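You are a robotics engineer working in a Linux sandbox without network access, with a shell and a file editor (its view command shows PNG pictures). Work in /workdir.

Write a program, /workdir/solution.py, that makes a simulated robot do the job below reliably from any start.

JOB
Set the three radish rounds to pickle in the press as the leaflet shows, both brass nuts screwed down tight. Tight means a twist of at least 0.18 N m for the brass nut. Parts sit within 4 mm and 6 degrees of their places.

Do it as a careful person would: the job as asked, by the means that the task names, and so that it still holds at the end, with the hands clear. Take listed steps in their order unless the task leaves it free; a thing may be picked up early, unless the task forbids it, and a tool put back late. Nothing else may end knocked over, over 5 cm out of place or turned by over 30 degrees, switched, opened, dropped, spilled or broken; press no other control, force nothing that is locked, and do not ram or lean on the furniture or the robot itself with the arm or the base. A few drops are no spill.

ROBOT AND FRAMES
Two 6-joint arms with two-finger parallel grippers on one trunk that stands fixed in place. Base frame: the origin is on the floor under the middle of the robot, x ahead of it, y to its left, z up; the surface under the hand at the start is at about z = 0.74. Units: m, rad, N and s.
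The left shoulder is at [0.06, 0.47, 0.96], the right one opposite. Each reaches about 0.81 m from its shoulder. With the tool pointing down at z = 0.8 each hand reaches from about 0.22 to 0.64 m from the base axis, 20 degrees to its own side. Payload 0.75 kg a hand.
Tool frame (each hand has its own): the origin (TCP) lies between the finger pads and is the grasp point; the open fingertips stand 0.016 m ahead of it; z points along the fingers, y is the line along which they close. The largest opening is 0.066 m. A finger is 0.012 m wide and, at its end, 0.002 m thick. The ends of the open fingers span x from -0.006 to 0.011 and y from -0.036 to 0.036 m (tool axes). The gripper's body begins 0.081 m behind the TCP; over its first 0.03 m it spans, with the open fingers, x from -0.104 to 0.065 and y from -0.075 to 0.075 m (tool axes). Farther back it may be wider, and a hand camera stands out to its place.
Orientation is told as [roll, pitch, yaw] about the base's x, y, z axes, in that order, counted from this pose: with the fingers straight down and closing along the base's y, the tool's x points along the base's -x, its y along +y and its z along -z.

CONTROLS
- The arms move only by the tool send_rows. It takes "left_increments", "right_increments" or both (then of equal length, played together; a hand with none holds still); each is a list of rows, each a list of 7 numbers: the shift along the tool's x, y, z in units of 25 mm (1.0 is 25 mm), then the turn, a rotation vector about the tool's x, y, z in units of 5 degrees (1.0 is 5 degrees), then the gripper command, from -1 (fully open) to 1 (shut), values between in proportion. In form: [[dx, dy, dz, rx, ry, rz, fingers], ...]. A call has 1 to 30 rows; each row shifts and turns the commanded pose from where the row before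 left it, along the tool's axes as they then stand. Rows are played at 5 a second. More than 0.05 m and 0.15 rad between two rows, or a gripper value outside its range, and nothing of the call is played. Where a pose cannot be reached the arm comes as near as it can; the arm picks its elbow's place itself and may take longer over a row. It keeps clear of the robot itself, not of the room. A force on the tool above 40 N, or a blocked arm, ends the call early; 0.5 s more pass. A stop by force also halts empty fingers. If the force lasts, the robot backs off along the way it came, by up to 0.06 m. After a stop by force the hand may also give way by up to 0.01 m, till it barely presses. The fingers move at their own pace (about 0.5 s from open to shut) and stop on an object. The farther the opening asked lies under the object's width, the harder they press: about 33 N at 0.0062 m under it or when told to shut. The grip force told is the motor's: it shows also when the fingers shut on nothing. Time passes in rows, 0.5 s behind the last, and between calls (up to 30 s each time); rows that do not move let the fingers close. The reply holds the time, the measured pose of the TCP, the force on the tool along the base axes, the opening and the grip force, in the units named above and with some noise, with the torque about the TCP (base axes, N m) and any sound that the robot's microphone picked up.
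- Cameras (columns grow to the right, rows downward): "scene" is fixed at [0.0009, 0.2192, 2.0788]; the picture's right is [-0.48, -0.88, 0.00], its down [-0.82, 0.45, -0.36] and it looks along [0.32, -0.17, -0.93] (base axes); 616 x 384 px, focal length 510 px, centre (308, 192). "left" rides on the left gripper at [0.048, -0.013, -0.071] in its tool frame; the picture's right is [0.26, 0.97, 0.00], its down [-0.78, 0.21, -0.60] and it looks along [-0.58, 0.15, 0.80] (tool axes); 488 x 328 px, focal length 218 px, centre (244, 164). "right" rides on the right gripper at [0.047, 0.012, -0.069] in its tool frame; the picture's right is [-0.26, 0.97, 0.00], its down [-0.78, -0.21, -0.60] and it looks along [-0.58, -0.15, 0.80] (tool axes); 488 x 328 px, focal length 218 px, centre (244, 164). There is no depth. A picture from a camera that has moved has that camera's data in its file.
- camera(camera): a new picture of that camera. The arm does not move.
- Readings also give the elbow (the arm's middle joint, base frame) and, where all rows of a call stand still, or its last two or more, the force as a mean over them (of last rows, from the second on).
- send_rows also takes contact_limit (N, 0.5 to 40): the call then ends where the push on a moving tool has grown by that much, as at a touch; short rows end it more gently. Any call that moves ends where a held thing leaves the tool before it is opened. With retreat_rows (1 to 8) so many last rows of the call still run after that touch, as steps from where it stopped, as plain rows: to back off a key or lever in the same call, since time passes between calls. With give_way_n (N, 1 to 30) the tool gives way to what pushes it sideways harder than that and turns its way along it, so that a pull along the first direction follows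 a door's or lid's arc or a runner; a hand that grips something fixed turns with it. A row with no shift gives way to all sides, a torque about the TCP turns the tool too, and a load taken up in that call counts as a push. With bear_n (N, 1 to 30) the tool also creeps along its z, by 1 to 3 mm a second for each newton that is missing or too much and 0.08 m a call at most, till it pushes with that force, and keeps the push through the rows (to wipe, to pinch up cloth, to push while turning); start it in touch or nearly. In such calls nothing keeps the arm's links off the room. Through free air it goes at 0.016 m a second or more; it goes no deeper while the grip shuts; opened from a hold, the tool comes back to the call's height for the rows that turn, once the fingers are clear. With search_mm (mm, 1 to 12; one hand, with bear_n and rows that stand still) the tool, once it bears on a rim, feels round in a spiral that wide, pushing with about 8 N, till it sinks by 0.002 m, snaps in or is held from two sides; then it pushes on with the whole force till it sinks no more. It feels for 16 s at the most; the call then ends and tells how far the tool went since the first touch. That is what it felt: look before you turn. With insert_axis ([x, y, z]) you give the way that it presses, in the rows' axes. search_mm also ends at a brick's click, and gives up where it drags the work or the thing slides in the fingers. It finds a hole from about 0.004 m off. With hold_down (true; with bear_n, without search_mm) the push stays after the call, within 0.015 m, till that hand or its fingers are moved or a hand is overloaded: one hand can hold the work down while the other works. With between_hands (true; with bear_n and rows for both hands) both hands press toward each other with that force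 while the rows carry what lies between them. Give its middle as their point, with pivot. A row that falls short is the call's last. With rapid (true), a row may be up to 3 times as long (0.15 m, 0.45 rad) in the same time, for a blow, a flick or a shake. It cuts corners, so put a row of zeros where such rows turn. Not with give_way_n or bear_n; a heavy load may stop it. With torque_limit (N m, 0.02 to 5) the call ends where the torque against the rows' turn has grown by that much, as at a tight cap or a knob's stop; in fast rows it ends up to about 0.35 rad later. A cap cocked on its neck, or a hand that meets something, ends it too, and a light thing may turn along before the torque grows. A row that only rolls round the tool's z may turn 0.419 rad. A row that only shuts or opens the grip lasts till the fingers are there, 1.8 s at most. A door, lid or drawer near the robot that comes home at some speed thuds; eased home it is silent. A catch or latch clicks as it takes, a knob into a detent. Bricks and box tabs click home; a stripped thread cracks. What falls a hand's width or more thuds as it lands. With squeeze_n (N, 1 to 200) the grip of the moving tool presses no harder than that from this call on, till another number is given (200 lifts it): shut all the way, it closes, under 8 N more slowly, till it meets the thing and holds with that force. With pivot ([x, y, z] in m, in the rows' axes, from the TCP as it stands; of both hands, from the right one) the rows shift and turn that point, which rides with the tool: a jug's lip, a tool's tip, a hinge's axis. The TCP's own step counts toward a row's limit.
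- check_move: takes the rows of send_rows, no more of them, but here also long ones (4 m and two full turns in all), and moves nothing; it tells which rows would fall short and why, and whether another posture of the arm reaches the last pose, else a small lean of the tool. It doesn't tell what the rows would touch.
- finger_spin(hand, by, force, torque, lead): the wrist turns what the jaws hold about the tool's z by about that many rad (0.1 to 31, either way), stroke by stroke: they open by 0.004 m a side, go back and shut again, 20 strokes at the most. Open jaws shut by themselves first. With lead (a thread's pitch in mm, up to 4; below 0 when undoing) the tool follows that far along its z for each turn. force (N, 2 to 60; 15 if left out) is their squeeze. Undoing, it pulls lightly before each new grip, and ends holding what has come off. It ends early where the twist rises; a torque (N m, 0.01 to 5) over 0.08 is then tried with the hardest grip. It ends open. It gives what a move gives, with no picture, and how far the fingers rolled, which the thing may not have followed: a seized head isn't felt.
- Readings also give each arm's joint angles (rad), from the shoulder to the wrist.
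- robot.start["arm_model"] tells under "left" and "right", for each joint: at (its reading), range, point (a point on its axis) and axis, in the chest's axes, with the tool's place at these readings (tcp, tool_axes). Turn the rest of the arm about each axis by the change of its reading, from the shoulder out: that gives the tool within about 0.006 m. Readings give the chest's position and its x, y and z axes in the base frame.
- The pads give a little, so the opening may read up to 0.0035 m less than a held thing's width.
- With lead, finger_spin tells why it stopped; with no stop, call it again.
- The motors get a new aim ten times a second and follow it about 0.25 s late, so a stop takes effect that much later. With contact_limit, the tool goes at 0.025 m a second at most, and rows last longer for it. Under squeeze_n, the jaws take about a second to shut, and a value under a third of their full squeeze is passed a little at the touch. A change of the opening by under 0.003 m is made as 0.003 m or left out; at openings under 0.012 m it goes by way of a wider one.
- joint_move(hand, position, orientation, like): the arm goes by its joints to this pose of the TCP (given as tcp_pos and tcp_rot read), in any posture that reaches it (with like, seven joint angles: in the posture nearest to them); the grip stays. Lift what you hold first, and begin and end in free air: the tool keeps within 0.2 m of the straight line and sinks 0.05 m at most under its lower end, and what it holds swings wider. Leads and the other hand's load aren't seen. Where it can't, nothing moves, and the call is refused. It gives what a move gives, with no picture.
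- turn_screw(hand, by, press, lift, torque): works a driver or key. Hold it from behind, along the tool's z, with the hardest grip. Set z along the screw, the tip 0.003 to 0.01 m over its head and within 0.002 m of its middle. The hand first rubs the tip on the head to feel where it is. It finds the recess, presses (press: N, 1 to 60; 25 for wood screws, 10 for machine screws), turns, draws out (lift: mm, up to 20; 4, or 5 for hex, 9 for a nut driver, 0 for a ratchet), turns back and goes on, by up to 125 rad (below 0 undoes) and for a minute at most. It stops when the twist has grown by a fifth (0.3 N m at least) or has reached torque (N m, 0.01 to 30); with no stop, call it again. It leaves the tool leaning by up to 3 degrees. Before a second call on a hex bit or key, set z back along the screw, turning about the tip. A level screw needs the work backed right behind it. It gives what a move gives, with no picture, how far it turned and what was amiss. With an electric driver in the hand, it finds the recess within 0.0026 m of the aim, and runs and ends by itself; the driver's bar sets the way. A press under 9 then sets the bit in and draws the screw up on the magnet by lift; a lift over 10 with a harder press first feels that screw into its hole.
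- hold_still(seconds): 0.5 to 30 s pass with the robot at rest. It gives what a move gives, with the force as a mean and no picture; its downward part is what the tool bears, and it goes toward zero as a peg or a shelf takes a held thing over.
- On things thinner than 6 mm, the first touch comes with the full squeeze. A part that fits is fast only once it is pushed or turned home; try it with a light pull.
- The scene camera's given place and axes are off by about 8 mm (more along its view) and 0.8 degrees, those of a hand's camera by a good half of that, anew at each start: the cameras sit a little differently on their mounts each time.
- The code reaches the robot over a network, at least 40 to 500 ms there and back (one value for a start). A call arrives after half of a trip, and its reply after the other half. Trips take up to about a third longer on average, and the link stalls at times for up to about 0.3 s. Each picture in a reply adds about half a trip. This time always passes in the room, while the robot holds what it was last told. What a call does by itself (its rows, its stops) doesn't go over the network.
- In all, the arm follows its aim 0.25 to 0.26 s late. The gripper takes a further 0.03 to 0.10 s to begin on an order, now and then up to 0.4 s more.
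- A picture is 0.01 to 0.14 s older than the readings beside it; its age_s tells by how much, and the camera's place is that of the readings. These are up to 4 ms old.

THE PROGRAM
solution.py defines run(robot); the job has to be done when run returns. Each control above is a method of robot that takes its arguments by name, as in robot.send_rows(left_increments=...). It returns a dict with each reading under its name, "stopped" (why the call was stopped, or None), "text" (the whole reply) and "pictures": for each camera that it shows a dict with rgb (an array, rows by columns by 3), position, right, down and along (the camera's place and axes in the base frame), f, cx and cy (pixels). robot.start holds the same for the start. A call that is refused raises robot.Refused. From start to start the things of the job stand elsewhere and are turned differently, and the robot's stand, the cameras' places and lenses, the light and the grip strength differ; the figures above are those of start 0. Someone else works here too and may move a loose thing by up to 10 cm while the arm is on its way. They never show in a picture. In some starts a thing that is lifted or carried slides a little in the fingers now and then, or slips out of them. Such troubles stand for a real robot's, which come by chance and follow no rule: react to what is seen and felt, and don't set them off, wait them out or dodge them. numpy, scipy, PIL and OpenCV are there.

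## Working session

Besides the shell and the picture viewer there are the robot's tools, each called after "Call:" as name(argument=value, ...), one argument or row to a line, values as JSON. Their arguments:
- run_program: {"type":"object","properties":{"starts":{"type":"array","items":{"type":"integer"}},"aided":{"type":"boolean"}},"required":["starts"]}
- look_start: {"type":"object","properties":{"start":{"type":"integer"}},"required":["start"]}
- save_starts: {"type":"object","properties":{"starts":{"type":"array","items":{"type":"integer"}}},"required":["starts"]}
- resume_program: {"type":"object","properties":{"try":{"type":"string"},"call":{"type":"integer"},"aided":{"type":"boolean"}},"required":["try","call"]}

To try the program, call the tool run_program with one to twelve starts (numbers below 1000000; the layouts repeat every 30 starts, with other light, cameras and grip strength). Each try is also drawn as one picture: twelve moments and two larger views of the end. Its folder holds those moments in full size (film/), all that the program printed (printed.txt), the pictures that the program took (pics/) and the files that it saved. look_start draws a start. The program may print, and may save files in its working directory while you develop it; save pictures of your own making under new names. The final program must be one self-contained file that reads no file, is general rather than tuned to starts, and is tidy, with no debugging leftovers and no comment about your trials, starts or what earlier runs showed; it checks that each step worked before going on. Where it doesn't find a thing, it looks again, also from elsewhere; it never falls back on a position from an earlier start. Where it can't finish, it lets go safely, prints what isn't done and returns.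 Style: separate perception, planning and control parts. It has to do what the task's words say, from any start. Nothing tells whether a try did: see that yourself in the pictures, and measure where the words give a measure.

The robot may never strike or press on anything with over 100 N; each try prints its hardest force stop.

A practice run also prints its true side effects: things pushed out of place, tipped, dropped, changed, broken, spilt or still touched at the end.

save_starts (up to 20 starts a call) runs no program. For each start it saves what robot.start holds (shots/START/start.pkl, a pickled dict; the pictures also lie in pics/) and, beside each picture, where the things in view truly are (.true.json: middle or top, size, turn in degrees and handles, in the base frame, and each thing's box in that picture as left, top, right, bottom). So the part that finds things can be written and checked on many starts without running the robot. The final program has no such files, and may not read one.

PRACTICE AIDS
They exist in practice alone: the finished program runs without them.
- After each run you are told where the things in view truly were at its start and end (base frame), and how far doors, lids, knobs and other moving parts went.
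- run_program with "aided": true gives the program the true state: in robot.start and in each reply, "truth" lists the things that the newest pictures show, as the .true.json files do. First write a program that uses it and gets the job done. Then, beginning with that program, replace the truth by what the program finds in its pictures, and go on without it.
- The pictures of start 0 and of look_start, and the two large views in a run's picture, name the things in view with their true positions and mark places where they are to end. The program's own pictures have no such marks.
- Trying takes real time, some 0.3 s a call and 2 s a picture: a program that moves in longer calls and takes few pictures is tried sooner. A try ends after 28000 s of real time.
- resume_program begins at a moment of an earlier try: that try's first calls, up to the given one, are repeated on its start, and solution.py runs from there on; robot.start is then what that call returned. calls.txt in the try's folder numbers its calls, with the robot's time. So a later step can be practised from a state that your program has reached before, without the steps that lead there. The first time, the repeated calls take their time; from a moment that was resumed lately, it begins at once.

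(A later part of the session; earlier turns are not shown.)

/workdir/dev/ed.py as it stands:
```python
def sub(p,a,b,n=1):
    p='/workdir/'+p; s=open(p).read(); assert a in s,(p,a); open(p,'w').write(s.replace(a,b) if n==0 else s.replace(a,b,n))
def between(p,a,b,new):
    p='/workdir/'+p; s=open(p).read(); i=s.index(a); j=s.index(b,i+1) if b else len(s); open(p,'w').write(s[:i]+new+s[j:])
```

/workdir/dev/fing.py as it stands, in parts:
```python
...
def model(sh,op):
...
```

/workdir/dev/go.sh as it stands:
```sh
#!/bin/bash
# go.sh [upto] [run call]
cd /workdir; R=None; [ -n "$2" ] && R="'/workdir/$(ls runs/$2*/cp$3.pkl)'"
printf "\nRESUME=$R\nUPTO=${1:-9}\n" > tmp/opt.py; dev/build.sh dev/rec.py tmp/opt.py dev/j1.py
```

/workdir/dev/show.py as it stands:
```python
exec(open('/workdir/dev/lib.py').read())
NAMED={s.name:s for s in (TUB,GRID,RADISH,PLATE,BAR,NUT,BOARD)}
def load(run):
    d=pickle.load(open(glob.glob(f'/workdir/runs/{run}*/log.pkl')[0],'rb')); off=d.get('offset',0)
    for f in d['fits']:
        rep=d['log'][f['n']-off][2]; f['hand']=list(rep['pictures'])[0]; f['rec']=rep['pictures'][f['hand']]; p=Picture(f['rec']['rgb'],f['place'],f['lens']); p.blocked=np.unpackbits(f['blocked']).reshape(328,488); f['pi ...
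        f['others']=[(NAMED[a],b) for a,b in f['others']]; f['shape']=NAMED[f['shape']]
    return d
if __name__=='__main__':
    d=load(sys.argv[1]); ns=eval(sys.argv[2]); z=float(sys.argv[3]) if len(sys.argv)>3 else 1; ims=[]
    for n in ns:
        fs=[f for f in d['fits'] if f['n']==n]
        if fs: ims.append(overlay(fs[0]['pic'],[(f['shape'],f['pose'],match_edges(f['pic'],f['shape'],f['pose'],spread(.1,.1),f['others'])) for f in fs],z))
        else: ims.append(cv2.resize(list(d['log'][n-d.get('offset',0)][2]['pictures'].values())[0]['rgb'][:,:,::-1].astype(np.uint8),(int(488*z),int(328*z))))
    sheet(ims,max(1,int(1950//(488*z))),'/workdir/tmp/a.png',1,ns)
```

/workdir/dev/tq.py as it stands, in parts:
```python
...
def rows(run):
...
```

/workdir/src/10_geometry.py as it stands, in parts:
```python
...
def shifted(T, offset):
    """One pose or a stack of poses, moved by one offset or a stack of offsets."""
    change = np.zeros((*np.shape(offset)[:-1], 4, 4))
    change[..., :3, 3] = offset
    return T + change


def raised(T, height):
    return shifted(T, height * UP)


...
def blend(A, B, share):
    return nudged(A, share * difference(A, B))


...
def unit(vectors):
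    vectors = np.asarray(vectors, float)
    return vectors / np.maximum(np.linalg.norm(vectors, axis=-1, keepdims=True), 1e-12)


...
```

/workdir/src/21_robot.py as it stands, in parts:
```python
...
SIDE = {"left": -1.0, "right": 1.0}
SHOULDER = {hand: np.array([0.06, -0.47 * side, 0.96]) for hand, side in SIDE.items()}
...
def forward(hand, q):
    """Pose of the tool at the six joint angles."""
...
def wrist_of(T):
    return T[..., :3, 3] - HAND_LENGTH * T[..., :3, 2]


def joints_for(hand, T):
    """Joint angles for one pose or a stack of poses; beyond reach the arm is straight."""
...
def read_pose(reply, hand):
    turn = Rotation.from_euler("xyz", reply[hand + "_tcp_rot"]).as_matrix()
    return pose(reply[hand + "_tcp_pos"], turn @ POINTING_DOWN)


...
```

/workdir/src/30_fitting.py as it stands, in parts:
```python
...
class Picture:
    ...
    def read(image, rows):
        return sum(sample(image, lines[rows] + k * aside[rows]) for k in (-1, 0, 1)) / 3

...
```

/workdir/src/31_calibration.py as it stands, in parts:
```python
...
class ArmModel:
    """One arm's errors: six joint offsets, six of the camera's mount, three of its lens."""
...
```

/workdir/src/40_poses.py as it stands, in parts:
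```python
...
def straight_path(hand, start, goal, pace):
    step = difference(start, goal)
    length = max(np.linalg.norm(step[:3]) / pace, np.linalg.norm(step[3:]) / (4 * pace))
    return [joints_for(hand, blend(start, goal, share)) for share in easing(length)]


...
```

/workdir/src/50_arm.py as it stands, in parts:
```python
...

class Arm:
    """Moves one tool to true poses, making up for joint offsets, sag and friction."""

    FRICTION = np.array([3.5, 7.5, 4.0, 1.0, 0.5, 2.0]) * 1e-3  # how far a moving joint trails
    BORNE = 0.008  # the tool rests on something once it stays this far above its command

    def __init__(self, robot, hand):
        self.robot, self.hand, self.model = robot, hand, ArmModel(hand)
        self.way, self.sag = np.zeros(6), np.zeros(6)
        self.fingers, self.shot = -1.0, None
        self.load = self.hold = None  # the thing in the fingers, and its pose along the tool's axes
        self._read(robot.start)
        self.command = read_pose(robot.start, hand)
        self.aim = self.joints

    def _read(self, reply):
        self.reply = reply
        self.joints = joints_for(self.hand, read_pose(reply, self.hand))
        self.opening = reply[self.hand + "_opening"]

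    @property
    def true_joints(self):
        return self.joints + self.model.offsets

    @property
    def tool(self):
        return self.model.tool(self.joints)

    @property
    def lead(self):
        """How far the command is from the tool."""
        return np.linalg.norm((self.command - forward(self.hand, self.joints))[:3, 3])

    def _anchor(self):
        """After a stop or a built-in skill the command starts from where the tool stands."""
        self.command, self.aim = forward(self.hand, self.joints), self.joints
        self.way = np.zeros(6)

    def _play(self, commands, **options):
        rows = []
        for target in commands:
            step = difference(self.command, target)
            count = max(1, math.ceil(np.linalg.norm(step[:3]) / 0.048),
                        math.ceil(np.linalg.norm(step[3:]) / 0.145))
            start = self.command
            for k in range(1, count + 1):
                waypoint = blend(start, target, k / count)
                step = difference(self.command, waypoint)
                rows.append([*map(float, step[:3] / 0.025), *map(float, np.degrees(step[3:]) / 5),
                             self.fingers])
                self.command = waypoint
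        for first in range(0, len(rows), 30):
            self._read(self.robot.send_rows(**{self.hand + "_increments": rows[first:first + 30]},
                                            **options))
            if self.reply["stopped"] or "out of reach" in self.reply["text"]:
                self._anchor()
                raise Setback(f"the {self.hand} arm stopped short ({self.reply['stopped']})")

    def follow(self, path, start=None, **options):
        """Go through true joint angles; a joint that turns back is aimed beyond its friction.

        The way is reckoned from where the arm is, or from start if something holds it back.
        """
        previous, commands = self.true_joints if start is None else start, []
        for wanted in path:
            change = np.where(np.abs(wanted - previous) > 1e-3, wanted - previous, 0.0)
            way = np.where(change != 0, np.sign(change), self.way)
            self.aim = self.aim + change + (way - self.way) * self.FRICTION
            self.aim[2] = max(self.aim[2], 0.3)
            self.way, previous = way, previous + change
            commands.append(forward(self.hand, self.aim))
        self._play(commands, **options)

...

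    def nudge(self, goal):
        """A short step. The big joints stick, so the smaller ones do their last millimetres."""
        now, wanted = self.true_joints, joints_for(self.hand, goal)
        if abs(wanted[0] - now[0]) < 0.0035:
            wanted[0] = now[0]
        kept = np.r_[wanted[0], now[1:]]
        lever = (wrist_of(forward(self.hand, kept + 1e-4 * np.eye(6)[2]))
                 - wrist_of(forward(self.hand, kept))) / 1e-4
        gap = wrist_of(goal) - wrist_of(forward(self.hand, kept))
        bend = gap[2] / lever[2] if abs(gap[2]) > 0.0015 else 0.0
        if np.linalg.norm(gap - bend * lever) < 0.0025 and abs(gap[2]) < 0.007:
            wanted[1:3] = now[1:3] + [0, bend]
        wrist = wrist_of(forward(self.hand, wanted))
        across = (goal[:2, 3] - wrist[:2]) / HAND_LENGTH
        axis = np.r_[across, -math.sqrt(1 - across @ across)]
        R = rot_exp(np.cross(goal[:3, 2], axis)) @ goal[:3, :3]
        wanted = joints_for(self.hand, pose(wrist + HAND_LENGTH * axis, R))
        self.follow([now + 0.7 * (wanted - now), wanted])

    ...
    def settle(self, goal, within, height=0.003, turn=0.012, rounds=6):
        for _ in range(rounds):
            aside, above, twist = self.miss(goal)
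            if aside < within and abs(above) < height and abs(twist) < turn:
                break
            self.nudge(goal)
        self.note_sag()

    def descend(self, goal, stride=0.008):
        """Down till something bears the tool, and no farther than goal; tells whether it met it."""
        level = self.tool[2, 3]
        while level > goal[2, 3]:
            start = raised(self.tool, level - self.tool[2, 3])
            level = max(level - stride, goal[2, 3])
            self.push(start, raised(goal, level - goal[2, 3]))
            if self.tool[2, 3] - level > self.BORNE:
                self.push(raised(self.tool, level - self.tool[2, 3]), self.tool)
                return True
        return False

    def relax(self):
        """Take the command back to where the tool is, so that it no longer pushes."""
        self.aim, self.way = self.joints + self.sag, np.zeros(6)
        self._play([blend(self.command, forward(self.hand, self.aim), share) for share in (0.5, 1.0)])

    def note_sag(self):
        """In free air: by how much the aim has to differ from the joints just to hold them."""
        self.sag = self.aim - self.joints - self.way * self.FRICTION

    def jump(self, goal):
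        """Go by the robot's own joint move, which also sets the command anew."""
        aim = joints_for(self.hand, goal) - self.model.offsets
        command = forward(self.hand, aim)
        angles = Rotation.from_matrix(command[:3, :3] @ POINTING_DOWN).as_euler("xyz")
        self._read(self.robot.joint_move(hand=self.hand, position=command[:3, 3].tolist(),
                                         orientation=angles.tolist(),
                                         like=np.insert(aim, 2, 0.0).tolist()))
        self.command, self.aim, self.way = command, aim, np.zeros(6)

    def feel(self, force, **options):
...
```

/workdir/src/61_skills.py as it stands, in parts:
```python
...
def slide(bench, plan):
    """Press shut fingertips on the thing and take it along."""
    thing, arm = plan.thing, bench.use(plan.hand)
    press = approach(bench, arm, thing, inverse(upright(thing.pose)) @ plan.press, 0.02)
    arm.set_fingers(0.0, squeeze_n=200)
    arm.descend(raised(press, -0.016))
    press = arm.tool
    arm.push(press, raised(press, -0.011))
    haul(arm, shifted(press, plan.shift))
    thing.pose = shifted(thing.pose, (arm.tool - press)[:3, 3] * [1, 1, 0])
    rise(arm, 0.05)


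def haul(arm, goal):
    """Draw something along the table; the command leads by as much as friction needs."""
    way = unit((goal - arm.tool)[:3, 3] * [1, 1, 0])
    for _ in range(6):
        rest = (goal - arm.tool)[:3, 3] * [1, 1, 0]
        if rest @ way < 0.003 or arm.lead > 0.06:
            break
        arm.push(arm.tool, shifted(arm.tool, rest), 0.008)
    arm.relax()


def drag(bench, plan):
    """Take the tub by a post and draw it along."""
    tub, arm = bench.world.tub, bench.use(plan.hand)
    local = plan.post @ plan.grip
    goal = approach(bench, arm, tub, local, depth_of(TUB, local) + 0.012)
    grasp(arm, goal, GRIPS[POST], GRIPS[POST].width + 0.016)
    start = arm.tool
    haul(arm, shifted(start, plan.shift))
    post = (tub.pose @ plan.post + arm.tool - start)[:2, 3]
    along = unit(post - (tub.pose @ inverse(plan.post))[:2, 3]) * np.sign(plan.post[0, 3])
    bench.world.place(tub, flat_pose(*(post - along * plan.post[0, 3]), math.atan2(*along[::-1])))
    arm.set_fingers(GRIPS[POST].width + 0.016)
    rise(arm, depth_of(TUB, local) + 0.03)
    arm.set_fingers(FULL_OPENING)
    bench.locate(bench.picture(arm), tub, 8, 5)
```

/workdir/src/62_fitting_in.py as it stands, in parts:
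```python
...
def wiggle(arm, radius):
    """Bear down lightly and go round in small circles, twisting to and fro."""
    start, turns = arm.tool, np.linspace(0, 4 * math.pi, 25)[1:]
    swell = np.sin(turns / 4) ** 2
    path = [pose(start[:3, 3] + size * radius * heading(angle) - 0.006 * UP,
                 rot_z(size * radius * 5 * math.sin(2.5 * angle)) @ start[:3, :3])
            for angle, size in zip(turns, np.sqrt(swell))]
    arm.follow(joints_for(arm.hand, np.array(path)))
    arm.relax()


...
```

View /workdir/tmp/a.png

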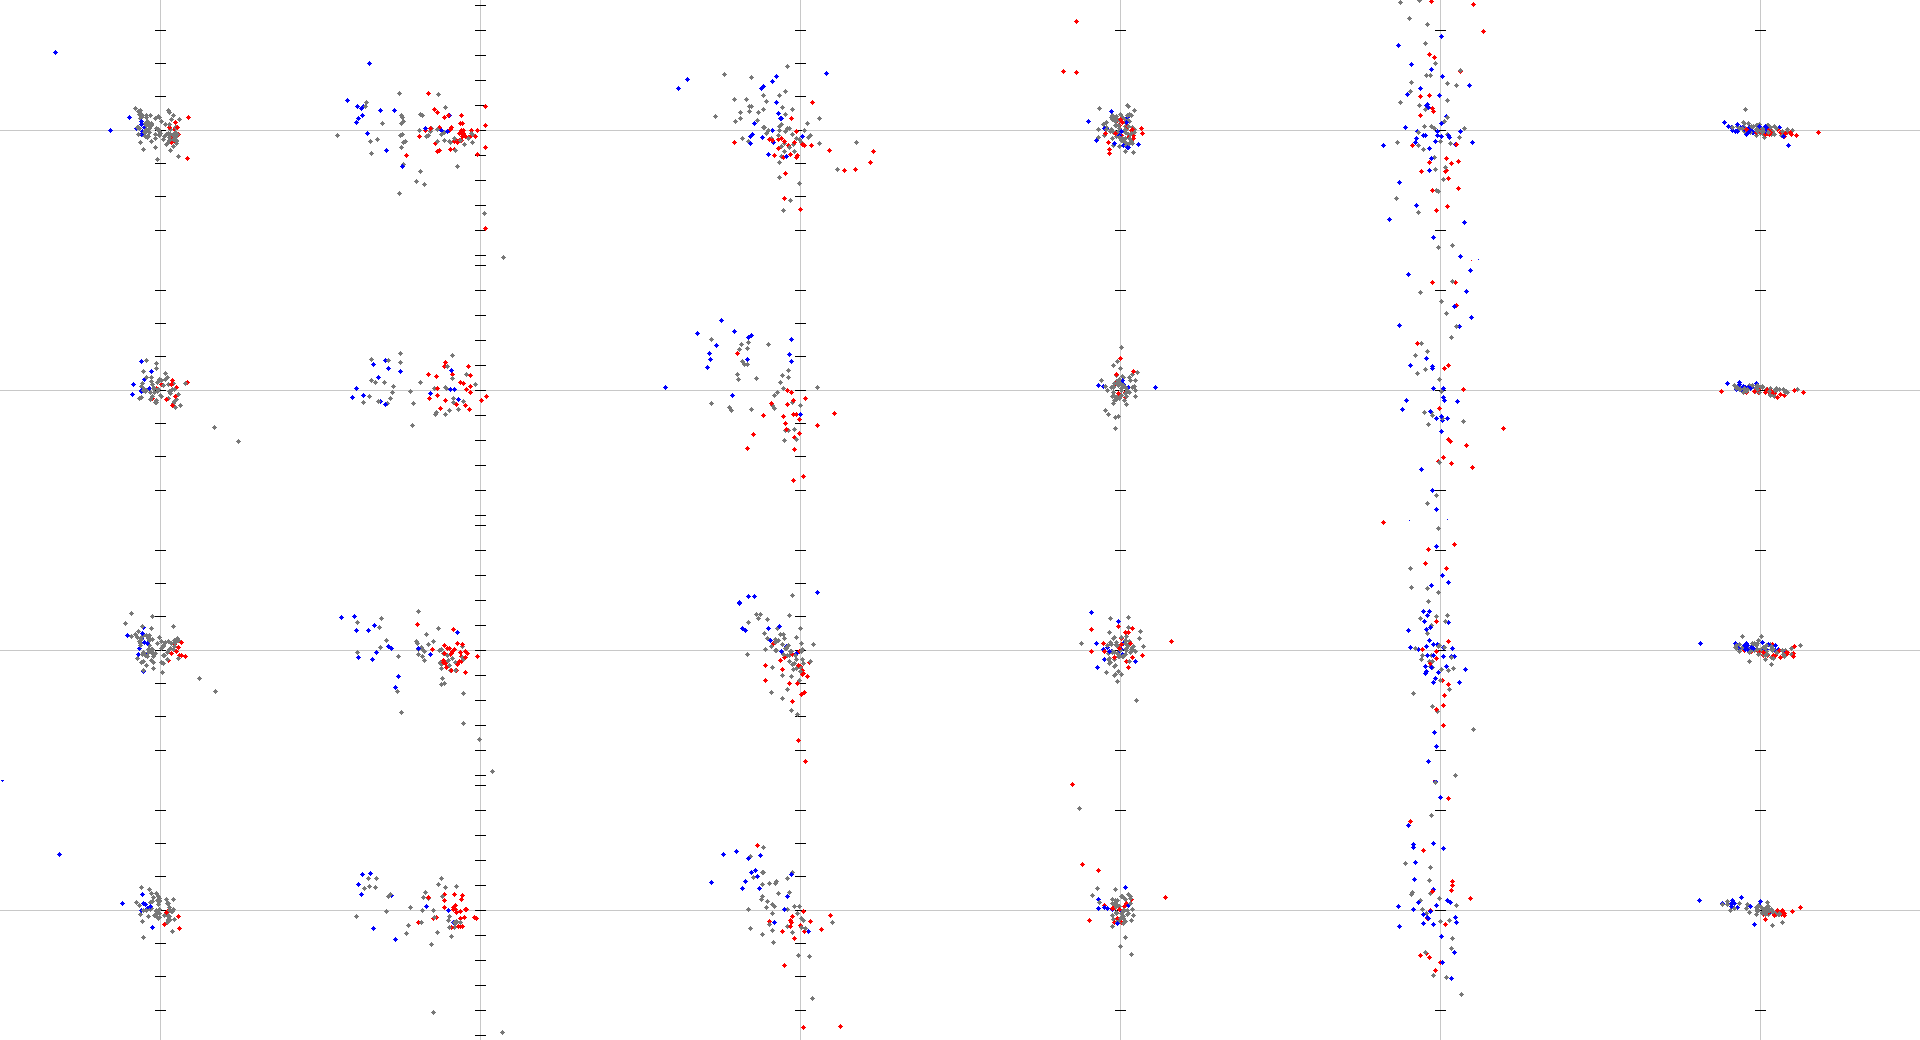

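```bash
cd /workdir; cat > dev/tq2.py <<'E'
exec(open('/workdir/dev/tq.py').read().split("if __name__")[0])
np.set_printoptions(suppress=True,precision=1,linewidth=200)
for run in ('019_start21','019_start7','018_start21'):
  R=rows(run)
  for h in SIDE:
    r=[x for x in R if x['h']==h]; o=[]
    for j in range(6):
        for sg in (1,-1):
            s=[x for x in r if .006<sg*x['dq'][j] and sg*x['da'][j]>0 and abs(x['F'][2])<3.5 and np.abs(x['F']).max()<9 and np.abs(x['dq']).max()<.25]
            l=np.array([x['lag'][j] for x in s])*1e3
            o.append(f'{np.median(l):.0f}±{l.std():.0f}')
        o.append('|')
    print(run,h,*o)
    g=lambda x:[1,np.linalg.norm((wrist_of(forward(h,x['q']))-SHOULDER[h])[:2])-.5]
    for sg in (1,-1):
        s=[x for x in r if .006<sg*x['dq'][1] and sg*x['da'][1]>0 and abs(x['F'][2])<3.5 and np.abs(x['F']).max()<9]
        A=np.array([g(x) for x in s]); l=np.array([x['lag'][1] for x in s])*1e3; c=np.linalg.lstsq(A,l,rcond=None)[0]; print('   q2',sg,c,(l-A@c).std().round(1),len(s))
    print('   Fz',np.histogram([x['F'][2] for x in r],np.arange(-6.5,14))[0])
E
python dev/tq2.py; python dev/trace.py 019_start21 137 150;  python dev/trace.py 019_start21 171 185; python dev/trace.py 019_start7 154 168
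```

```text
019_start21 left 4±1 -31±26 | -8±6 -39±6 | -2±10 -13±8 | -1±7 -1±4 | -2±6 -3±7 | 2±4 -4±5 |
   q2 1 [ -8.5 -29. ] 5.2 44
   q2 -1 [-34.3 -79. ] 7.2 15
   Fz [ 0  0  0  2  8 12 31 39  9  3  1  1  0  0  1  1  0  0  0  0]
019_start21 right 3±4 -5±2 | -7±5 -34±5 | -3±7 -24±14 | -0±3 -6±4 | 3±7 1±5 | 2±3 -5±3 |
   q2 1 [ -8.4 -31.5] 4.3 23
   q2 -1 [-30.1 -74.2] 7.3 14
   Fz [ 0  0  0  0  9 17 18 20  6  2  0  0  0  0  0  0  0  0  0  0]
019_start7 left 7±1 -6±0 | -8±3 -37±6 | -1±5 -10±5 | 1±4 -3±4 | -1±3 -3±5 | 7±4 -3±4 |
   q2 1 [ -8.7 -29.5] 3.0 32
   q2 -1 [-33.8 -66.2] 8.0 15
   Fz [ 0  0  0  3  7  8 23 38  7  2  2  0  0  1  0  1  1  0  0  0]
019_start7 right 2±0 -29±23 | -8±3 -39±4 | -3±7 -17±8 | -2±3 -0±3 | 2±5 -3±5 | 5±2 -2±5 |
   q2 1 [ -9.9 -36.3] 2.7 27
   q2 -1 [-34.4 -79.6] 8.4 9
   Fz [ 0  0  0  2  7 12 19 24  6  0  1  0  1  0  0  0  0  0  0  0]
018_start21 left 5±2 -7±22 | -8±4 -34±5 | -2±6 -15±6 | 2±6 2±5 | 3±4 -3±5 | 1±6 -7±4 |
   q2 1 [ -8.9 -36.4] 4.0 41
   q2 -1 [-29.8 -48.9] 8.1 11
   Fz [ 0  0  1  2  9 19 19 35  6  4  2  0  1  0  0  0  0  0  0  0]
018_start21 right 2±4 nan±nan | -8±3 -38±0 | -6±3 -19±0 | nan±nan 4±4 | 5±1 0±5 | -15±0 nan±nan |
   q2 1 [ -8.  -23.5] 1.7 10
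   q2 -1 [-36.8 -87.2] 1.7 5
   Fz [0 0 0 0 3 5 5 7 5 0 0 0 0 0 0 0 0 0 0 0]
137 l 2 daim [  0  10   9   3 -20   6] dq [  0  14   4   5 -13   4] lag [ -7 -10  -6  -1  -7   3] [458.6  19.2 810.9] F [-2  1  0] 
138 l 2 daim [  0  10  10  -9 -26   9] dq [ -1  11   7  -7 -22   9] lag [ -6 -12  -3  -2 -11   2] [459.9  19.2 803. ] F [-2  1  0] 
139 l 1 daim [ 0  1  5  0 -8  0] dq [ 0  2  0  0 -6 -1] lag [ -6 -13   3  -2 -13   3] [460.3  18.5 802. ] F [-1  1  1] 
140 l 2 daim [  0   8   8  -1 -14   5] dq [  0   5  12  -4 -19   7] lag [ -6 -10  -2   0  -8   0] [460.2  19.2 796. ] F [0 0 1] 
141 l 1 daim [  8   3 -13   4   6  -6] dq [ 0  2  3  2 -8  0] lag [  3  -9 -17   2   7  -5] [460.2  18.7 794.3] F [1 0 1] 
142 l 2 daim [ 1 13 -5 -3  0  7] dq [ 1  7 -3 -2 -2  6] lag [  3  -3 -19   1   8  -5] [460.2  18.5 791.3] F [0 0 1] 
143 l 2 daim [ 0 11 -1  0 -4 -5] dq [ 0  9  1 -3 -3 -1] lag [  3  -1 -21   4   7  -9] [459.7  19.7 785.8] F [-3  3  3] 
144 l 2 daim [  0  11  -1   0 -10   6] dq [  0   9 -14  -1   3   0] lag [ 3  2 -9  5 -7 -3] [460.9  18.1 785. ] F [-6  6  9] 
145 l 2 daim [  0 -30  -1   4  17 -10] dq [ -1  -1  -3  13  12 -15] lag [  4 -26  -7  -3  -2   2] [459.2  18.4 785.9] F [0 2 1] 
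146 l 1 daim [0 0 0 0 0 0] dq [ 0  0  0  1 -1  1] lag [  3 -26  -7  -4  -1   1] [459.   17.9 786.2] F [ 1 -3  0] 
147 l 2 daim [-4 10 -6  6  7 -4] dq [ 0  0 -1  3  5 -1] lag [  0 -17 -12  -2   1  -2] [458.5  18.4 786. ] F [0 1 0] 
148 l 9 daim [   0 -103  -65   21  151  -48] dq [  1 -80 -65  19 155 -42] lag [ -1 -40 -12   0  -2  -8] [457.5  19.6 849.1] F [ 2 -3 -2] 
149 l 1 daim [0 0 0 0 0 0] dq [ 1 -3 -6  5 -2 -6] lag [ -1 -36  -7  -4   0  -3] [457.7  17.1 852.6] F [ 4 -5  0] 
150 l 3 daim [  0 -34 -87  10 117 -31] dq [  0 -30 -79  10 115 -29] lag [ -1 -41 -15  -5   2  -5] [456.7  18.4 892.3] F [ 1 -1 -2] 
171 l 2 daim [ -4  13   3  16 -11 -15] dq [ -3  12   1  16  -5 -13] lag [ -7  -6 -20   4   5  -6] [474.5  -3.2 828.6] F [-1  2  0] 
172 l 2 daim [  0   9  10   1 -20  -7] dq [ -1  10   2   2 -14  -5] lag [ -6  -7 -12   3   0  -7] [475.5  -3.6 822.1] F [-1  2  1] 
173 l 2 daim [  0   7  13   1 -19  -6] dq [  0   8   8   2 -18 -10] lag [-6 -8 -7  2 -2 -3] [475.7  -3.7 815.2] F [ 0 -1  1] 
174 l 2 daim [  0   8  10   1 -15   0] dq [ -1   9  12   3 -19 -10] lag [-6 -8 -9  0  3  7] [475.5  -3.1 806.7] F [ 0 -1  1] 
175 l 2 daim [  0  10   2   0 -11   9] dq [-1 19 -3  0  5  9] lag [ -5 -17  -4   0 -13   6] [473.5  -0.6 795.5] F [-4  4 -1] 
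176 l 2 daim [  0   0   0   5 -14 -13] dq [  0   1   0   0 -24   0] lag [ -5 -18  -4   4  -3  -7] [477.2  -3.5 796.2] F [ 2 -2  0] 
177 l 2 daim [ 0  0  0  4 11 -9] dq [ 0  2  3  4 11 -8] lag [ -5 -20  -7   5  -4  -8] [474.4  -1.8 793.7] F [-3  3  0] 
178 l 2 daim [  0   0 -13   1   0  -1] dq [  0   0 -13   2   3  -6] lag [ -4 -19  -7   4  -7  -3] [476.3  -4.  798.3] F [ 0  1 -1] 
179 l 2 daim [  8   0  28  -6 -21   9] dq [  0   1  26   0 -24   0] lag [  4 -20  -5  -3  -3   6] [475.1  -1.9 790. ] F [ 1 -2  0] 
180 l 2 daim [  1  12 -11  -1 -10   0] dq [ 1  0  1 -1 -3  1] lag [  5  -8 -18  -3 -10   5] [475.2  -2.2 789.5] F [-5  4  2] 
181 l 2 daim [ 1 13 -5  0 -8 -5] dq [ 0  3 -3  1 -3  5] lag [  6   1 -20  -3 -15  -5] [475.7  -2.9 788.9] F [-8  9  8] 
182 l 2 daim [  0 -29  -1  -2  16   9] dq [  3  -1  -8 -11   5   9] lag [  3 -27 -13   6  -4  -4] [476.4  -3.6 791.3] F [-2  2 -2] 
183 l 1 daim [0 0 0 0 0 0] dq [ 0 -1  1  2  0  2] lag [  2 -26 -14   4  -5  -6] [475.9  -3.9 791.7] F [-1  2  0] 
184 l 2 daim [-3 -1 11 -2 -2  5] dq [0 0 0 0 0 0] lag [ -1 -27  -3   3  -7  -1] [475.9  -3.9 791.7] F [ 4 -3  3] 
185 l 9 daim [  0 -87 -80 -20 149  48] dq [  1 -74 -66 -20 139  44] lag [ -2 -39 -17   3   3   3] [475.1  -3.4 853.9] F [ 4 -3 -2] 
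154 l 2 daim [-4  0  0  6  9 -4] dq [-4  2 -2  6  5 -4] lag [ -7 -20   1   4   2  -3] [476.8  12.7 838.4] F [0 0 0] 
155 l 2 daim [  0   9   9   2 -14  -7] dq [ 0  2  6 -1 -6 -3] lag [ -7 -13   3   7  -6  -7] [476.6  13.2 835.5] F [ 0 -1  1] 
156 l 2 daim [  0  11   5   4 -13  -6] dq [ -1  10   9   9 -16  -9] lag [ -6 -12   0   2  -3  -4] [475.7  12.9 827.2] F [ 0 -1  1] 
157 l 2 daim [  0  12   3  -4 -14  -3] dq [  0  11   6  -1 -14  -6] lag [ -6 -12  -4  -1  -3  -1] [475.9  13.8 818.5] F [-1  1  1] 
158 l 2 daim [  0  12   4   3 -18  -4] dq [ -1  16   2   0 -16  -4] lag [ -5 -16  -1   2  -6  -1] [476.9  14.3 808.9] F [-2  1  0] 
159 l 2 daim [  8   7   8   4 -18  -6] dq [  0   5   6   1 -19   0] lag [  4 -13   1   5  -5  -7] [478.3  13.7 804.9] F [0 0 0] 
160 l 2 daim [ 1  6  4  4 -4 -8] dq [ 0  6  4  7 -8 -7] lag [  4 -13   0   3   0  -8] [477.2  13.3 800.3] F [ 0 -2  2] 
161 l 1 daim [ 2  0  0 -5  5  0] dq [ 0  3  3  1 10 -9] lag [  6 -16  -4  -3  -5   1] [474.4  15.1 797.1] F [-4  3  1] 
162 l 2 daim [  0   0   0   5 -14   5] dq [ 0  2 -1 -1 -9  1] lag [  6 -18  -2   4 -10   5] [475.8  14.2 796.3] F [-5  5  1] 
163 l 2 daim [ 0  0  0  3 -4  0] dq [ 1  2 -3  5 -5  2] lag [  5 -20   0   2 -10   4] [476.2  12.5 796.6] F [-2  2  1] 
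164 l 2 daim [ 0  8  3 -6 -9 -5] dq [  2   1   5  -5 -14  -2] lag [  4 -12  -1   1  -5   1] [477.3  12.  794.7] F [-2  1  2] 
165 l 2 daim [ 0 10 -9  3  2  0] dq [ 4  6  0  0 -2  1] lag [  0  -8 -11   4  -1  -1] [475.1  11.  790.9] F [-5  5  3] 
166 l 2 daim [-12  11   0   2  -3  -5] dq [ 0  3 -6  0  5  1] lag [-11   0  -5   6  -9  -6] [475.2  10.9 790.9] F [-8  7  9] 
167 l 3 daim [  0 -35  -2  -5  22  13] dq [-4 -2  2 -1 15 -1] lag [ -7 -34  -8   2  -1   8] [474.6  14.4 790.9] F [ 0 -1 -2] 
168 l 1 daim [0 0 0 0 0 0] dq [ 1 -1  0 -3  1  4] lag [ -8 -33  -8   4  -3   4] [474.5  14.5 791.2] F [ 2 -3 -3] 
numpy/_core/fromnumeric.py:3860: RuntimeWarning: Mean of empty slice.
  return _methods._mean(a, axis=axis, dtype=dtype,
numpy/_core/_methods.py:144: RuntimeWarning: invalid value encountered in scalar divide
  ret = ret.dtype.type(ret / rcount)
numpy/_core/_methods.py:222: RuntimeWarning: Degrees of freedom <= 0 for slice
  ret = _var(a, axis=axis, dtype=dtype, out=out, ddof=ddof,
numpy/_core/_methods.py:180: RuntimeWarning: invalid value encountered in divide
  arrmean = um.true_divide(arrmean, div, out=arrmean,
numpy/_core/_methods.py:214: RuntimeWarning: invalid value encountered in scalar divide
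  ret = ret.dtype.type(ret / rcount)
```

```bash
cd /workdir; cat > tmp/e.py <<'E'
exec(open('/workdir/dev/ed.py').read())
between('src/50_arm.py','class Arm:','    def _read(self, reply):','''class Arm:
    """Moves one tool to true poses, making up for joint offsets, sag and friction."""

    TOUCH = 4.5  # an upward force beyond this is not the joints' friction

    def __init__(self, robot, hand):
        self.robot, self.hand, self.model = robot, hand, ArmModel(hand)
        self.trim = np.zeros(6)  # what the joints have lately lacked in free air
        self.fingers, self.shot = -1.0, None
        self.load = self.hold = None  # the thing in the fingers, and its pose along the tool's axes
        self._read(robot.start)
        self.command = read_pose(robot.start, hand)

''')
sub('src/50_arm.py','''        self.opening = reply[self.hand + "_opening"]
''','''        self.opening = reply[self.hand + "_opening"]
        self.borne = reply[self.hand + "_ft_force"][2]
''')
between('src/50_arm.py','    @property\n    def lead(self):','    def _play(','''    def _anchor(self):
        """After a stop or a built-in skill the command starts from where the tool stands."""
        self.command = forward(self.hand, self.joints)

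    def _aim(self, wanted, way):
        """The command that brings the joints to these true angles, as they move this way."""
        reach = np.linalg.norm((wrist_of(forward(self.hand, wanted)) - SHOULDER[self.hand])[:2])
        sag = np.array([0, 42 * reach, 8, 0, 0, 0]) * 1e-3
        friction = np.array([4, 23 * reach, 5.5, 1, 1, 3.5]) * 1e-3
        aim = wanted - self.model.offsets - sag + way * friction + self.trim
        aim[2] = max(aim[2], 0.3)
        return forward(self.hand, aim)

''')
between('src/50_arm.py','    def follow(','    def nudge(','''    def press(self, path):
        """Aim through true joint angles, whatever holds the arm back; tells which way each went."""
        previous, way, commands = self.true_joints, np.zeros(6), []
        for wanted in path:
            change = np.where(np.abs(wanted - previous) > 1.5e-3, wanted - previous, 0.0)
            way, previous = np.where(change != 0, np.sign(change), way), previous + change
            commands.append(self._aim(wanted, way))
        self._play(commands)
        return way

    def follow(self, path):
        """Go through true joint angles in free air, and learn from what the joints lack at the end."""
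        way = self.press(path)
        lack = np.clip(path[-1] - self.true_joints, -0.015, 0.015)
        self.trim = np.clip(self.trim + np.where(way == 0, 0.2, 0.35) * lack, -0.02, 0.02)

    def move(self, goal, pace=0.015):
        self.follow(straight_path(self.hand, self.tool, goal, pace))

    def push(self, goal, pace=0.015, start=None):
        self.press(straight_path(self.hand, self.tool if start is None else start, goal, pace))

''')
sub('src/50_arm.py','''            self.nudge(goal)
        self.note_sag()
''','''            self.nudge(goal)
''')
between('src/50_arm.py','    def descend(','    def jump(','''    def descend(self, goal, stride=0.008):
        """Down till something bears the tool, and no farther than goal; tells whether it met it."""
        level = self.tool[2, 3]
        while level > goal[2, 3]:
            start = raised(self.tool, min(level - self.tool[2, 3], 0))
            level = max(level - stride, goal[2, 3])
            self.push(raised(goal, level - goal[2, 3]), 0.005, start)
            if self.borne > self.TOUCH or self.tool[2, 3] - level > 0.014:
                self.relax()
                return True
        return False

    def relax(self):
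        """Take the command back to where the tool is, so that it no longer pushes."""
        rest = self._aim(self.true_joints, 0)
        self._play([blend(self.command, rest, share) for share in (0.5, 1.0)])

''')
sub('src/50_arm.py','''        self.command, self.aim, self.way = command, aim, np.zeros(6)
''','''        self.command, self.trim = command, np.zeros(6)
''')
between('src/61_skills.py','    press = arm.tool\n    arm.push(press','    thing.pose = shifted','''    press = arm.tool
    arm.push(raised(press, -0.011))
    haul(arm, raised(press, -0.011), plan.shift)
''')
between('src/61_skills.py','def haul(','def drag(','''def haul(arm, start, shift):
    """Draw something along the table; the aim leads by as much as friction needs."""
    goal, aim = shifted(start, shift), start
    for _ in range(6):
        rest = (goal - arm.tool)[:3, 3] * [1, 1, 0]
        if rest @ unit(shift) < 0.003 or np.linalg.norm((aim - arm.tool)[:2, 3]) > 0.06:
            break
        arm.push(shifted(aim, rest), 0.008, aim)
        aim = shifted(aim, rest)
    arm.relax()


''')
sub('src/61_skills.py','haul(arm, shifted(start, plan.shift))','haul(arm, start, plan.shift)')
sub('src/62_fitting_in.py','arm.follow(joints_for(arm.hand, np.array(path)))','arm.press(joints_for(arm.hand, np.array(path)))')
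E
python tmp/e.py; grep -n "note_sag\|\.aim\|\.way\b\|\.lead\|\.sag" src/*.py; ls runs/019_start21/*.pkl runs/019_start7/*.pkl; dev/go.sh 9 019_start21 189
```

```text
runs/019_start21/cp110.pkl
runs/019_start21/cp152.pkl
runs/019_start21/cp189.pkl
runs/019_start21/cp24.pkl
runs/019_start21/cp48.pkl
runs/019_start21/cp71.pkl
runs/019_start21/cp90.pkl
runs/019_start21/log.pkl
runs/019_start7/cp131.pkl
runs/019_start7/cp174.pkl
runs/019_start7/cp23.pkl
runs/019_start7/cp47.pkl
runs/019_start7/cp68.pkl
runs/019_start7/cp90.pkl
runs/019_start7/log.pkl
2075 solution.py
```

Call:
resume_program(
  try="019_start21",
  call=189,
  aided=true,
)

```text
start 21: the program ran to its end; ended at 609 s after 178 calls; force stops 0; side effects: pp bar is still touched; picture: runs/020_start21/film.png
truly, at the start (base frame, m): radish round middle [0.575, 0.103, 0.751], turned -47.0 degrees; radish round middle [0.304, -0.096, 0.751], turned -89.0 degrees; radish round middle [0.517, -0.291, 0.751], turned -85.0 degrees; press tub middle [0.497, -0.08, 0.799], turned -90.0 degrees; drain grid middle [0.396, 0.144, 0.751], turned 4.0 degrees; pressing plate middle [0.623, -0.094, 0.76], turned -93.0 degrees; cross bar middle [0.606, -0.324, 0.748], turned -81.0 degrees; brass nut middle [0.44, -0.313, 0.749], turned -169.0 degrees; brass nut middle [0.394, -0.258, 0.749], turned 1.0 degrees; small cutting board middle [0.372, -0.08, 0.743], turned -90.0 degrees; thumb nut middle [0.437, -0.58, 0.75], turned -90.0 degrees; noodle chute middle [0.497, 0.298, 0.764], turned 180.0 degrees; fan guard middle [0.607, -0.595, 0.774], turned -90.0 degrees; thumb nut middle [0.437, -0.66, 0.75], turned -90.0 degrees; noodle chute middle [0.497, 0.368, 0.764], turned 180.0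 degrees; leaflet middle [0.807, -0.137, 0.873], turned -85.0 degrees
truly, at the end (base frame, m): radish round middle [0.473, 0.043, 0.778], turned -60.0 degrees; radish round middle [0.475, -0.014, 0.778], turned -121.0 degrees; radish round middle [0.474, -0.066, 0.778], turned 6.0 degrees; press tub middle [0.474, -0.014, 0.799], turned -90.0 degrees; drain grid middle [0.473, -0.013, 0.774], turned 90.0 degrees; pressing plate middle [0.473, -0.009, 0.819], turned -90.0 degrees; cross bar middle [0.478, -0.01, 0.928], turned -91.0 degrees; brass nut middle [0.44, -0.313, 0.749], turned -169.0 degrees; small cutting board middle [0.372, -0.08, 0.743], turned -90.0 degrees; short post middle [0.367, 0.512, 0.771], turned -90.0 degrees; short post middle [0.412, 0.512, 0.771], turned -90.0 degrees; medium post middle [0.457, 0.512, 0.791], turned -90.0 degrees; leaflet middle [0.807, -0.137, 0.873], turned -85.0 degrees; medium post middle [0.502, 0.512, 0.791], turned -90.0 degrees; tall post middle [0.547, 0.512, 0.811], turned -90.0 degrees; post rack middle [0.502, 0.512, 0.751], turned -90.0 degrees
```

```bash
cd /workdir; grep -v "fit " runs/020_start21/dev.txt | cut -c1-420; grep "fit " runs/020_start21/dev.txt | tail -42
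```

```text
[189 0s] CARRY radish round right lean 0 merit 4.1 [ 525.7 -287. ] -> a radish round in bay 1
[195 310s]    settle r 0 [0.6 1.7 3.5] 
[197 311s]    fingers 62 -> 61.6 0.0
[197 311s]    settle r 0 [0.9 0.  3.9] 
[200 315s]    descend r 3 [ 0.3 -0.5  0.6] False
[201 317s]    fingers 0 -> 44.8 10.3
[212 342s]    settle r 2 [ 0.4 -1.4 -1.9] 
[213 342s]    settle r 0 [ 0.5 -1.1 -2.6] 
[218 349s]    descend r 5 [ 0.5 -2.3 -0.2] False
[218 349s]    descend r 0 [ 0.5 -2.3 -0.2] False
[218 349s]    descend r 0 [ 0.5 -2.3 -0.2] False
[218 349s]    settle r 0 [ 0.5  0.  -0.2] 
[220 351s]    descend r 2 [ 0.9 14.6 -0.8] True
[221 352s]    fingers 51 -> 48.3 0.1
[227 358s]   SEAT est [ 3.6 -0.9  2.6] true [(array([-1., -1., 27.]), 0), (array([-54.,   0.,  27.]), 0)]
[227 358s] CARRY radish round left lean -20 merit 3.5 [574.6 109.1] -> a radish round in bay 3
[233 375s]    settle l 0 [ 0.2  0.1 -1.6] 
[235 376s]    fingers 62 -> 61.6 0.0
[235 376s]    settle l 0 [ 1.8  0.  -5.6] 
[238 380s]    descend l 3 [ 1.1  0.4 -1.5] False
[239 382s]    fingers 0 -> 44.8 11.3
[249 395s]    settle l 3 [0.2 1.  0.3] 
[250 395s]    settle l 0 [0.2 1.  0.6] 
[255 402s]    descend l 5 [ 0.6 -1.8  4.6] False
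[255 402s]    descend l 0 [ 0.6 -1.8  4.6] False
[255 402s]    descend l 0 [ 0.6 -1.8  4.6] False
[255 402s]    settle l 0 [0.6 0.  4.6] 
[258 405s]    descend l 3 [ 0.2 18.1  5.3] True
[259 411s]    fingers 51 -> 44.8 0.2
[265 417s]   SEAT est [ 0.7 -0.   5.1] true [(array([57.,  0., 27.]), 0), (array([-1., -2., 27.]), 0), (array([-54.,  -1.,  27.]), 0)]
[265 417s] SLIDE plate right 20 [629.  -87.6] [-40.   0.]
[270 434s]    settle r 0 [ 1.5 -1.1  1.1] 
[272 435s]    fingers 0 -> 0.0 21.9
[277 442s]    descend r 5 [ 7.4 14.8 -2.5] True
[286 457s] CARRY plate right lean -30 merit 3.9 [611.5 -90.3] -> the plate on the rounds
[290 468s]    settle r 0 [ 0.2 -1.2  3.2] 
[292 469s]    fingers 38 -> 38.0 0.1
[292 469s]    settle r 0 [1.2 0.  3.6] 
[296 474s]    descend r 4 [0.8 1.1 5.4] False
[297 475s]    fingers 0 -> 25.5 29.1
[306 491s]    settle r 2 [ 0.6 -0.8 -0.8] 
[310 494s]    settle r 3 [0.3 1.  1.1] 
[313 498s]    descend r 3 [ 0.5  0.9 -2.2] False
[314 499s]    descend r 1 [ 1.2  0.7 -4. ] False
[315 500s]    descend r 1 [ 0.9  0.1 -4.8] False
[315 500s]    settle r 0 [ 0.9  0.  -4.8] 
[318 503s]    descend r 3 [ 3.3 21.  -3.5] True
[319 505s]    fingers 27 -> 27.4 0.3
[325 510s]   SEAT est [12.7 -0.4 11.9] true [(array([ 9., -1., 59.]), 7)]
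[325 510s] CARRY bar right lean 0 merit 4.5 [ 615.5 -317.7] -> the bar on the posts
[328 520s]    settle r 0 [0.3 3.  8.1] 
[330 521s]    fingers 48 -> 47.9 0.0
[330 521s]    settle r 0 [0.1 0.  7.9] 
[333 525s]    descend r 3 [0.2 0.2 1.8] False
[334 526s]    fingers 0 -> 31.2 29.0
[345 543s]    settle r 4 [ 0.9 -3.   0.8] 
[349 546s]    settle r 3 [ 0.3  0.2 -1.4] 
[353 551s]    descend r 4 [ 1.5 22.6 -0.4] True
[355 562s]    feel (5,) {'search_mm': 4} moved [-1.8 -2.1 -2.7] open 31.2 | stopped in row 5 (right hand): it sank and bears again, or is held from two sides; the commanded pose is now the measured one | right joints allow a turn about the tool's z of: [3.665, -2.269] the right tool went since the first touch: [-0.0032, -0.0035, -0.0028] stopped in row 5 (right hand): it sank and bears again, or is held from two side
[357 564s]    descend r 2 [ 4.1 31.6 13.2] True
[359 583s]    feel (5,) {'search_mm': 4} moved [  5.5   0.2 -12.9] open 31.5 | None | right joints allow a turn about the tool's z of: [3.84, -2.269] the right tool went since the first touch: [0.0007, 0.0007, -0.0033]
[363 588s]    descend r 4 [ 4.7 18.3  3.6] True
[365 605s]    feel (5,) {'search_mm': 4} moved [ -6.   -1.3 -15.9] open 31.5 | stopped in row 5 (right hand): it sank and bears again, or is held from two sides; the commanded pose is now the measured one | right joints allow a turn about the tool's z of: [3.665, -2.269] the right tool went since the first touch: [-0.0072, -0.0014, -0.0159] stopped in row 5 (right hand): it sank and bears again, or is held from two s
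[365 605s] SETBACK the bar does not go on the posts
[367 609s] ring handling of the above exception, another exception occurred:

Traceback (most recent call last):
  File "solution.py", line 2072, in run
    for s in seats[sum(t.seat is not None for t in job.world.things):UPTO]: job.fill(s)
                                                                            ~~~~~~~~^^^
  File "solution.py", line 1990, in fill
    self.recover(why)
    ~~~~~~~~~~~~^^^^^
  File "solution.py", line 2031, in recover
    def recover(self,why): P('SETBACK',why); robot.setbacks=getattr(robot,'_r') and robot.__dict__.get('setbacks',0)+1; assert robot.setbacks<=MAX_SETBACKS; old_r(self,why)
                                                                                                                                                             ~~~~~^^^^^^^^^^
  File "solution.py", line 1965, in recover
    assert not arm.load
           ^^^^^^^^^^^^
AssertionError

[210 340s]    fit tub 1.00/43 [ 0.   0.2 -0.7] [-0.4  0.2 -0.1] err [ 1.8  4.9 -2. ] yaw 0.8 tilt 0.4/0
[213 342s]    fit radis 0.83/29 [-0.   0.1  0.1] [ 0.4 -0.   0. ] err [ 3.   4.2 -2.9] yaw 0.0 tilt 0.3/1
[213 342s]    fit tub 0.99/43 [ 0.  -0.1 -0.2] [-0.2  0.   0. ] err [ 1.7  4.9 -2.2] yaw 0.8 tilt 0.3/0
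[226 358s]    fit tub 1.00/90 [-0.7  0.1 -1.9] [0.2 0.3 0. ] err [ 1.8  4.3 -1.9] yaw 0.9 tilt 0.4/0
[227 358s]    fit radis 0.98/47 [-2.8 -0.2  3.9] [-0.7  0.  -0. ] err [3.6 5.7 1. ] yaw 0.0 tilt 0.9/0
[232 373s]    fit radis 1.00/48 [-2.9 -2.5  0.5] [-0.5  2.1  0. ] err [2.6 4.3 0.4] yaw 0.0 tilt 2.1/0
[234 375s]    fit radis 1.00/48 [ 1.4 -0.1 -0.7] [-0.7 -3.   0. ] err [ 2.3  5.  -0.3] yaw 0.0 tilt 1.5/0
[242 384s]    fit radis 1.00/35 [ 0.1 -1.2 -0.9] [-0.4 -1.2  0.2] err [ 2.3  5.1 -1.2] yaw 0.0 tilt 2.9/0
[244 390s]    fit radis 0.94/33 [-0.2  0.1  1.1] [0.5 0.4 0. ] err [ 2.6  3.5 -0.6] yaw 0.0 tilt 1.2/3
[244 390s]    fit tub 1.00/67 [ 1.3 -1.9 -0.2] [ 0.  -0.6  0.3] err [ 3.5  4.6 -0.2] yaw 1.2 tilt 0.6/0
[246 392s]    fit radis 0.97/34 [-0.2 -0.   0.1] [0.1 0.9 0. ] err [ 2.5  3.5 -0. ] yaw 0.0 tilt 0.1/1
[246 392s]    fit tub 1.00/68 [-0.4  0.1 -0.4] [ 0.  -0.3 -0. ] err [ 3.5  3.9 -0.6] yaw 1.1 tilt 0.9/0
[250 395s]    fit radis 1.00/35 [-0.1  0.1  0. ] [0.3 0.1 0. ] err [2.6 3.5 0.2] yaw 0.0 tilt 0.5/1
[250 395s]    fit tub 1.00/67 [0.  0.1 0. ] [-0. -0. -0.] err [ 3.3  3.9 -0.6] yaw 1.1 tilt 1.0/0
[264 417s]    fit tub 0.97/113 [ 0.  -0.2 -0.2] [-0.1 -0.8 -0. ] err [ 4.4  4.1 -0.3] yaw 1.1 tilt 0.8/0
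[265 417s]    fit radis 1.00/48 [0.8 0.1 3. ] [ 0.4 -2.4 -0. ] err [3.4 3.5 5.6] yaw 0.0 tilt 3.2/0
[269 432s]    fit plate 0.99/121 [-2.9  3.5 -4.5] [-0.1 -0.5 -0.3] err [ 2.3  3.4 -4.5] yaw 0.9 tilt 0.5/0
[271 434s]    fit plate 1.00/115 [0.1 0.2 0.3] [ 0.2 -0.3  0.2] err [ 2.2  3.5 -4.2] yaw 1.1 tilt 0.7/0
[289 466s]    fit plate 1.00/156 [ 2.7 -2.2 -2.2] [-0.2  0.  -0.6] err [ 3.9  4.5 -2.2] yaw 0.6 tilt 0.2/0
[291 468s]    fit plate 1.00/140 [ 0.5 -0.2 -0.9] [-1.5 -0.  -0. ] err [ 4.1  3.9 -3.1] yaw 0.6 tilt 1.7/0
[300 477s]    fit plate 0.95/61 [-0.2  0.4 -0.7] [-0.8 -0.2 -0.2] err [ 4.5  4.4 -3.3] yaw 0.5 tilt 3.1/1
[302 484s]    fit plate 0.96/65 [ 1.  -0.  -1.5] [-0.  -2.2 -0. ] err [ 4.   3.4 -2.2] yaw 1.4 tilt 1.5/3
[302 484s]    fit tub 1.00/56 [-1.3 -0.4  0.6] [-0.2 -0.2 -0.1] err [4.7 3.5 0.6] yaw 1.0 tilt 0.3/0
[304 488s]    fit plate 0.94/64 [1.1 0.  0.3] [-0.  -1.2  0.2] err [ 4.3  2.5 -2. ] yaw 1.1 tilt 1.1/2
[307 491s]    fit plate 0.93/60 [ 4.3 -0.1 -0.1] [-0.1  0.7 -0.2] err [ 4.6 -2.3 -2.4] yaw 0.8 tilt 0.4/3
[324 510s]    fit tub 0.86/224 [-0.7 -0.6  0.3] [-0.3  0.  -0.3] err [5.2 3.1 0.3] yaw 0.8 tilt 0.3/0
[325 510s]    fit plate 0.82/133 [-9.3 -1.6  6.3] [-0.8 -0.6 -0. ] err [4.4 6.6 2.2] yaw 0.6 tilt 0.5/7
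[327 517s]    fit bar 1.00/200 [-3.2  4.8 -3.6] [ 0.  -0.7  0.1] err [ 5.3  2.2 -3.6] yaw 1.8 tilt 0.7/0
[329 520s]    fit bar 1.00/205 [-0.1  0.3 -0.6] [-0.  -0.2  0. ] err [ 5.1  2.  -4.1] yaw 1.8 tilt 0.9/0
[337 528s]    fit bar 0.98/185 [ 0.2  0.4 -0.3] [ 1.5  0.  -0. ] err [ 4.6  2.  -4.4] yaw 1.7 tilt 1.7/0
[339 535s]    fit bar 0.93/175 [-0.5  0.6  0.7] [ 2.   0.2 -0.1] err [ 2.8  1.1 -1.2] yaw 0.9 tilt 2.2/2
[339 535s]    fit tub 1.00/48 [ 2.8  1.3 -0.2] [-0.3 -0.3 -0.8] err [ 3.9  5.5 -0.2] yaw -0.0 tilt 0.4/0
[341 538s]    fit bar 0.93/176 [ 0.2  0.1 -0.3] [ 0.8 -0.2  0.1] err [ 1.3  1.  -2.3] yaw 1.4 tilt 2.0/4
[341 538s]    fit tub 1.00/32 [-1.7  2.2  0.4] [ 1.1 -0.4  1. ] err [2.7 3.3 0.2] yaw 1.0 tilt 1.1/0
[346 543s]    fit bar 0.92/174 [0.  0.2 0.1] [ 0.8  0.1 -0. ] err [ 1.4  1.  -2.9] yaw 1.1 tilt 2.4/4
[346 543s]    fit tub 1.00/32 [0.  0.4 0.1] [0.1 0.  0.3] err [2.5 3.3 0.3] yaw 1.3 tilt 1.2/0
[354 551s]    fit bar 0.96/182 [-0.4 -0.4 -2.2] [-1.   1.6 -0. ] err [ 1.2  1.7 -2.5] yaw 1.3 tilt 0.9/5
[354 551s]    fit tub 1.00/31 [ 0.1 -0.   0. ] [-0.   0.1 -0.1] err [2.5 3.4 0.3] yaw 1.2 tilt 1.1/0
[358 564s]    fit bar 0.96/180 [-1.5  1.5 -7.3] [0.7 6.1 1. ] err [ 1.4  1.2 -2.4] yaw 1.9 tilt 5.3/8
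[358 564s]    fit tub 0.97/34 [-0.2  0.  -0. ] [ 0.1 -0.   0.2] err [1.6 3.3 0.3] yaw 1.3 tilt 1.2/0
[364 588s]    fit bar 0.90/169 [-1.4  0.7 -0.5] [-0.8  1.1  0.7] err [ 2.   1.5 -2.8] yaw 1.1 tilt 5.9/8
[364 588s]    fit tub 0.76/33 [-0.2 -0.7  1.1] [-0.2 -0.  -0. ] err [2.2 3.1 1.3] yaw 1.3 tilt 1.1/0
```

```bash
cd /workdir; python dev/show.py 020_start21 "[265,300,304,307,325,339,346,354,358]" 1.3; python - <<'E'
import pickle
d=pickle.load(open('/workdir/runs/020_start21/log.pkl','rb')); off=d['offset']
for n in (221,259,260,261,297,355,359):
    name,kw,rep=d['log'][n-off]; print(n,name,{k:v for k,v in kw.items() if 'incr' not in k},rep['t'],rep['left_opening'],rep['right_opening'],'|'.join(l for l in rep['text'].split('\n') if not l.startswith(('left_','right_','chest','t:')))[:700])
E
```

```text
221 send_rows {} 352.1 0.0654 0.0483 right joints allow a turn about the tool's z of: [0.349, -5.76]
259 send_rows {} 411.0 0.0448 0.0661 left joints allow a turn about the tool's z of: [5.061, -0.873]
260 send_rows {} 412.0 0.0448 0.0661 left joints allow a turn about the tool's z of: [5.061, -0.873]
261 send_rows {} 414.4 0.0505 0.0661 left joints allow a turn about the tool's z of: [5.061, -0.873]
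297 send_rows {'squeeze_n': 30} 475.0 0.0657 0.0255 right joints allow a turn about the tool's z of: [0.873, -5.061]
355 send_rows {'bear_n': 5, 'insert_axis': [0.09265298928289532, 0.028383803396423272, 0.995293817564288], 'search_mm': 4} 561.5 0.0657 0.0312 right joints allow a turn about the tool's z of: [3.665, -2.269]|the right tool went since the first touch: [-0.0032, -0.0035, -0.0028]|stopped in row 5 (right hand): it sank and bears again, or is held from two sides; the commanded pose is now the measured one
359 send_rows {'bear_n': 5, 'insert_axis': [0.09926754286160114, 0.03868561305748258, 0.9943084925095362], 'search_mm': 4} 583.0 0.0657 0.0315 right joints allow a turn about the tool's z of: [3.84, -2.269]|the right tool went since the first touch: [0.0007, 0.0007, -0.0033]
```

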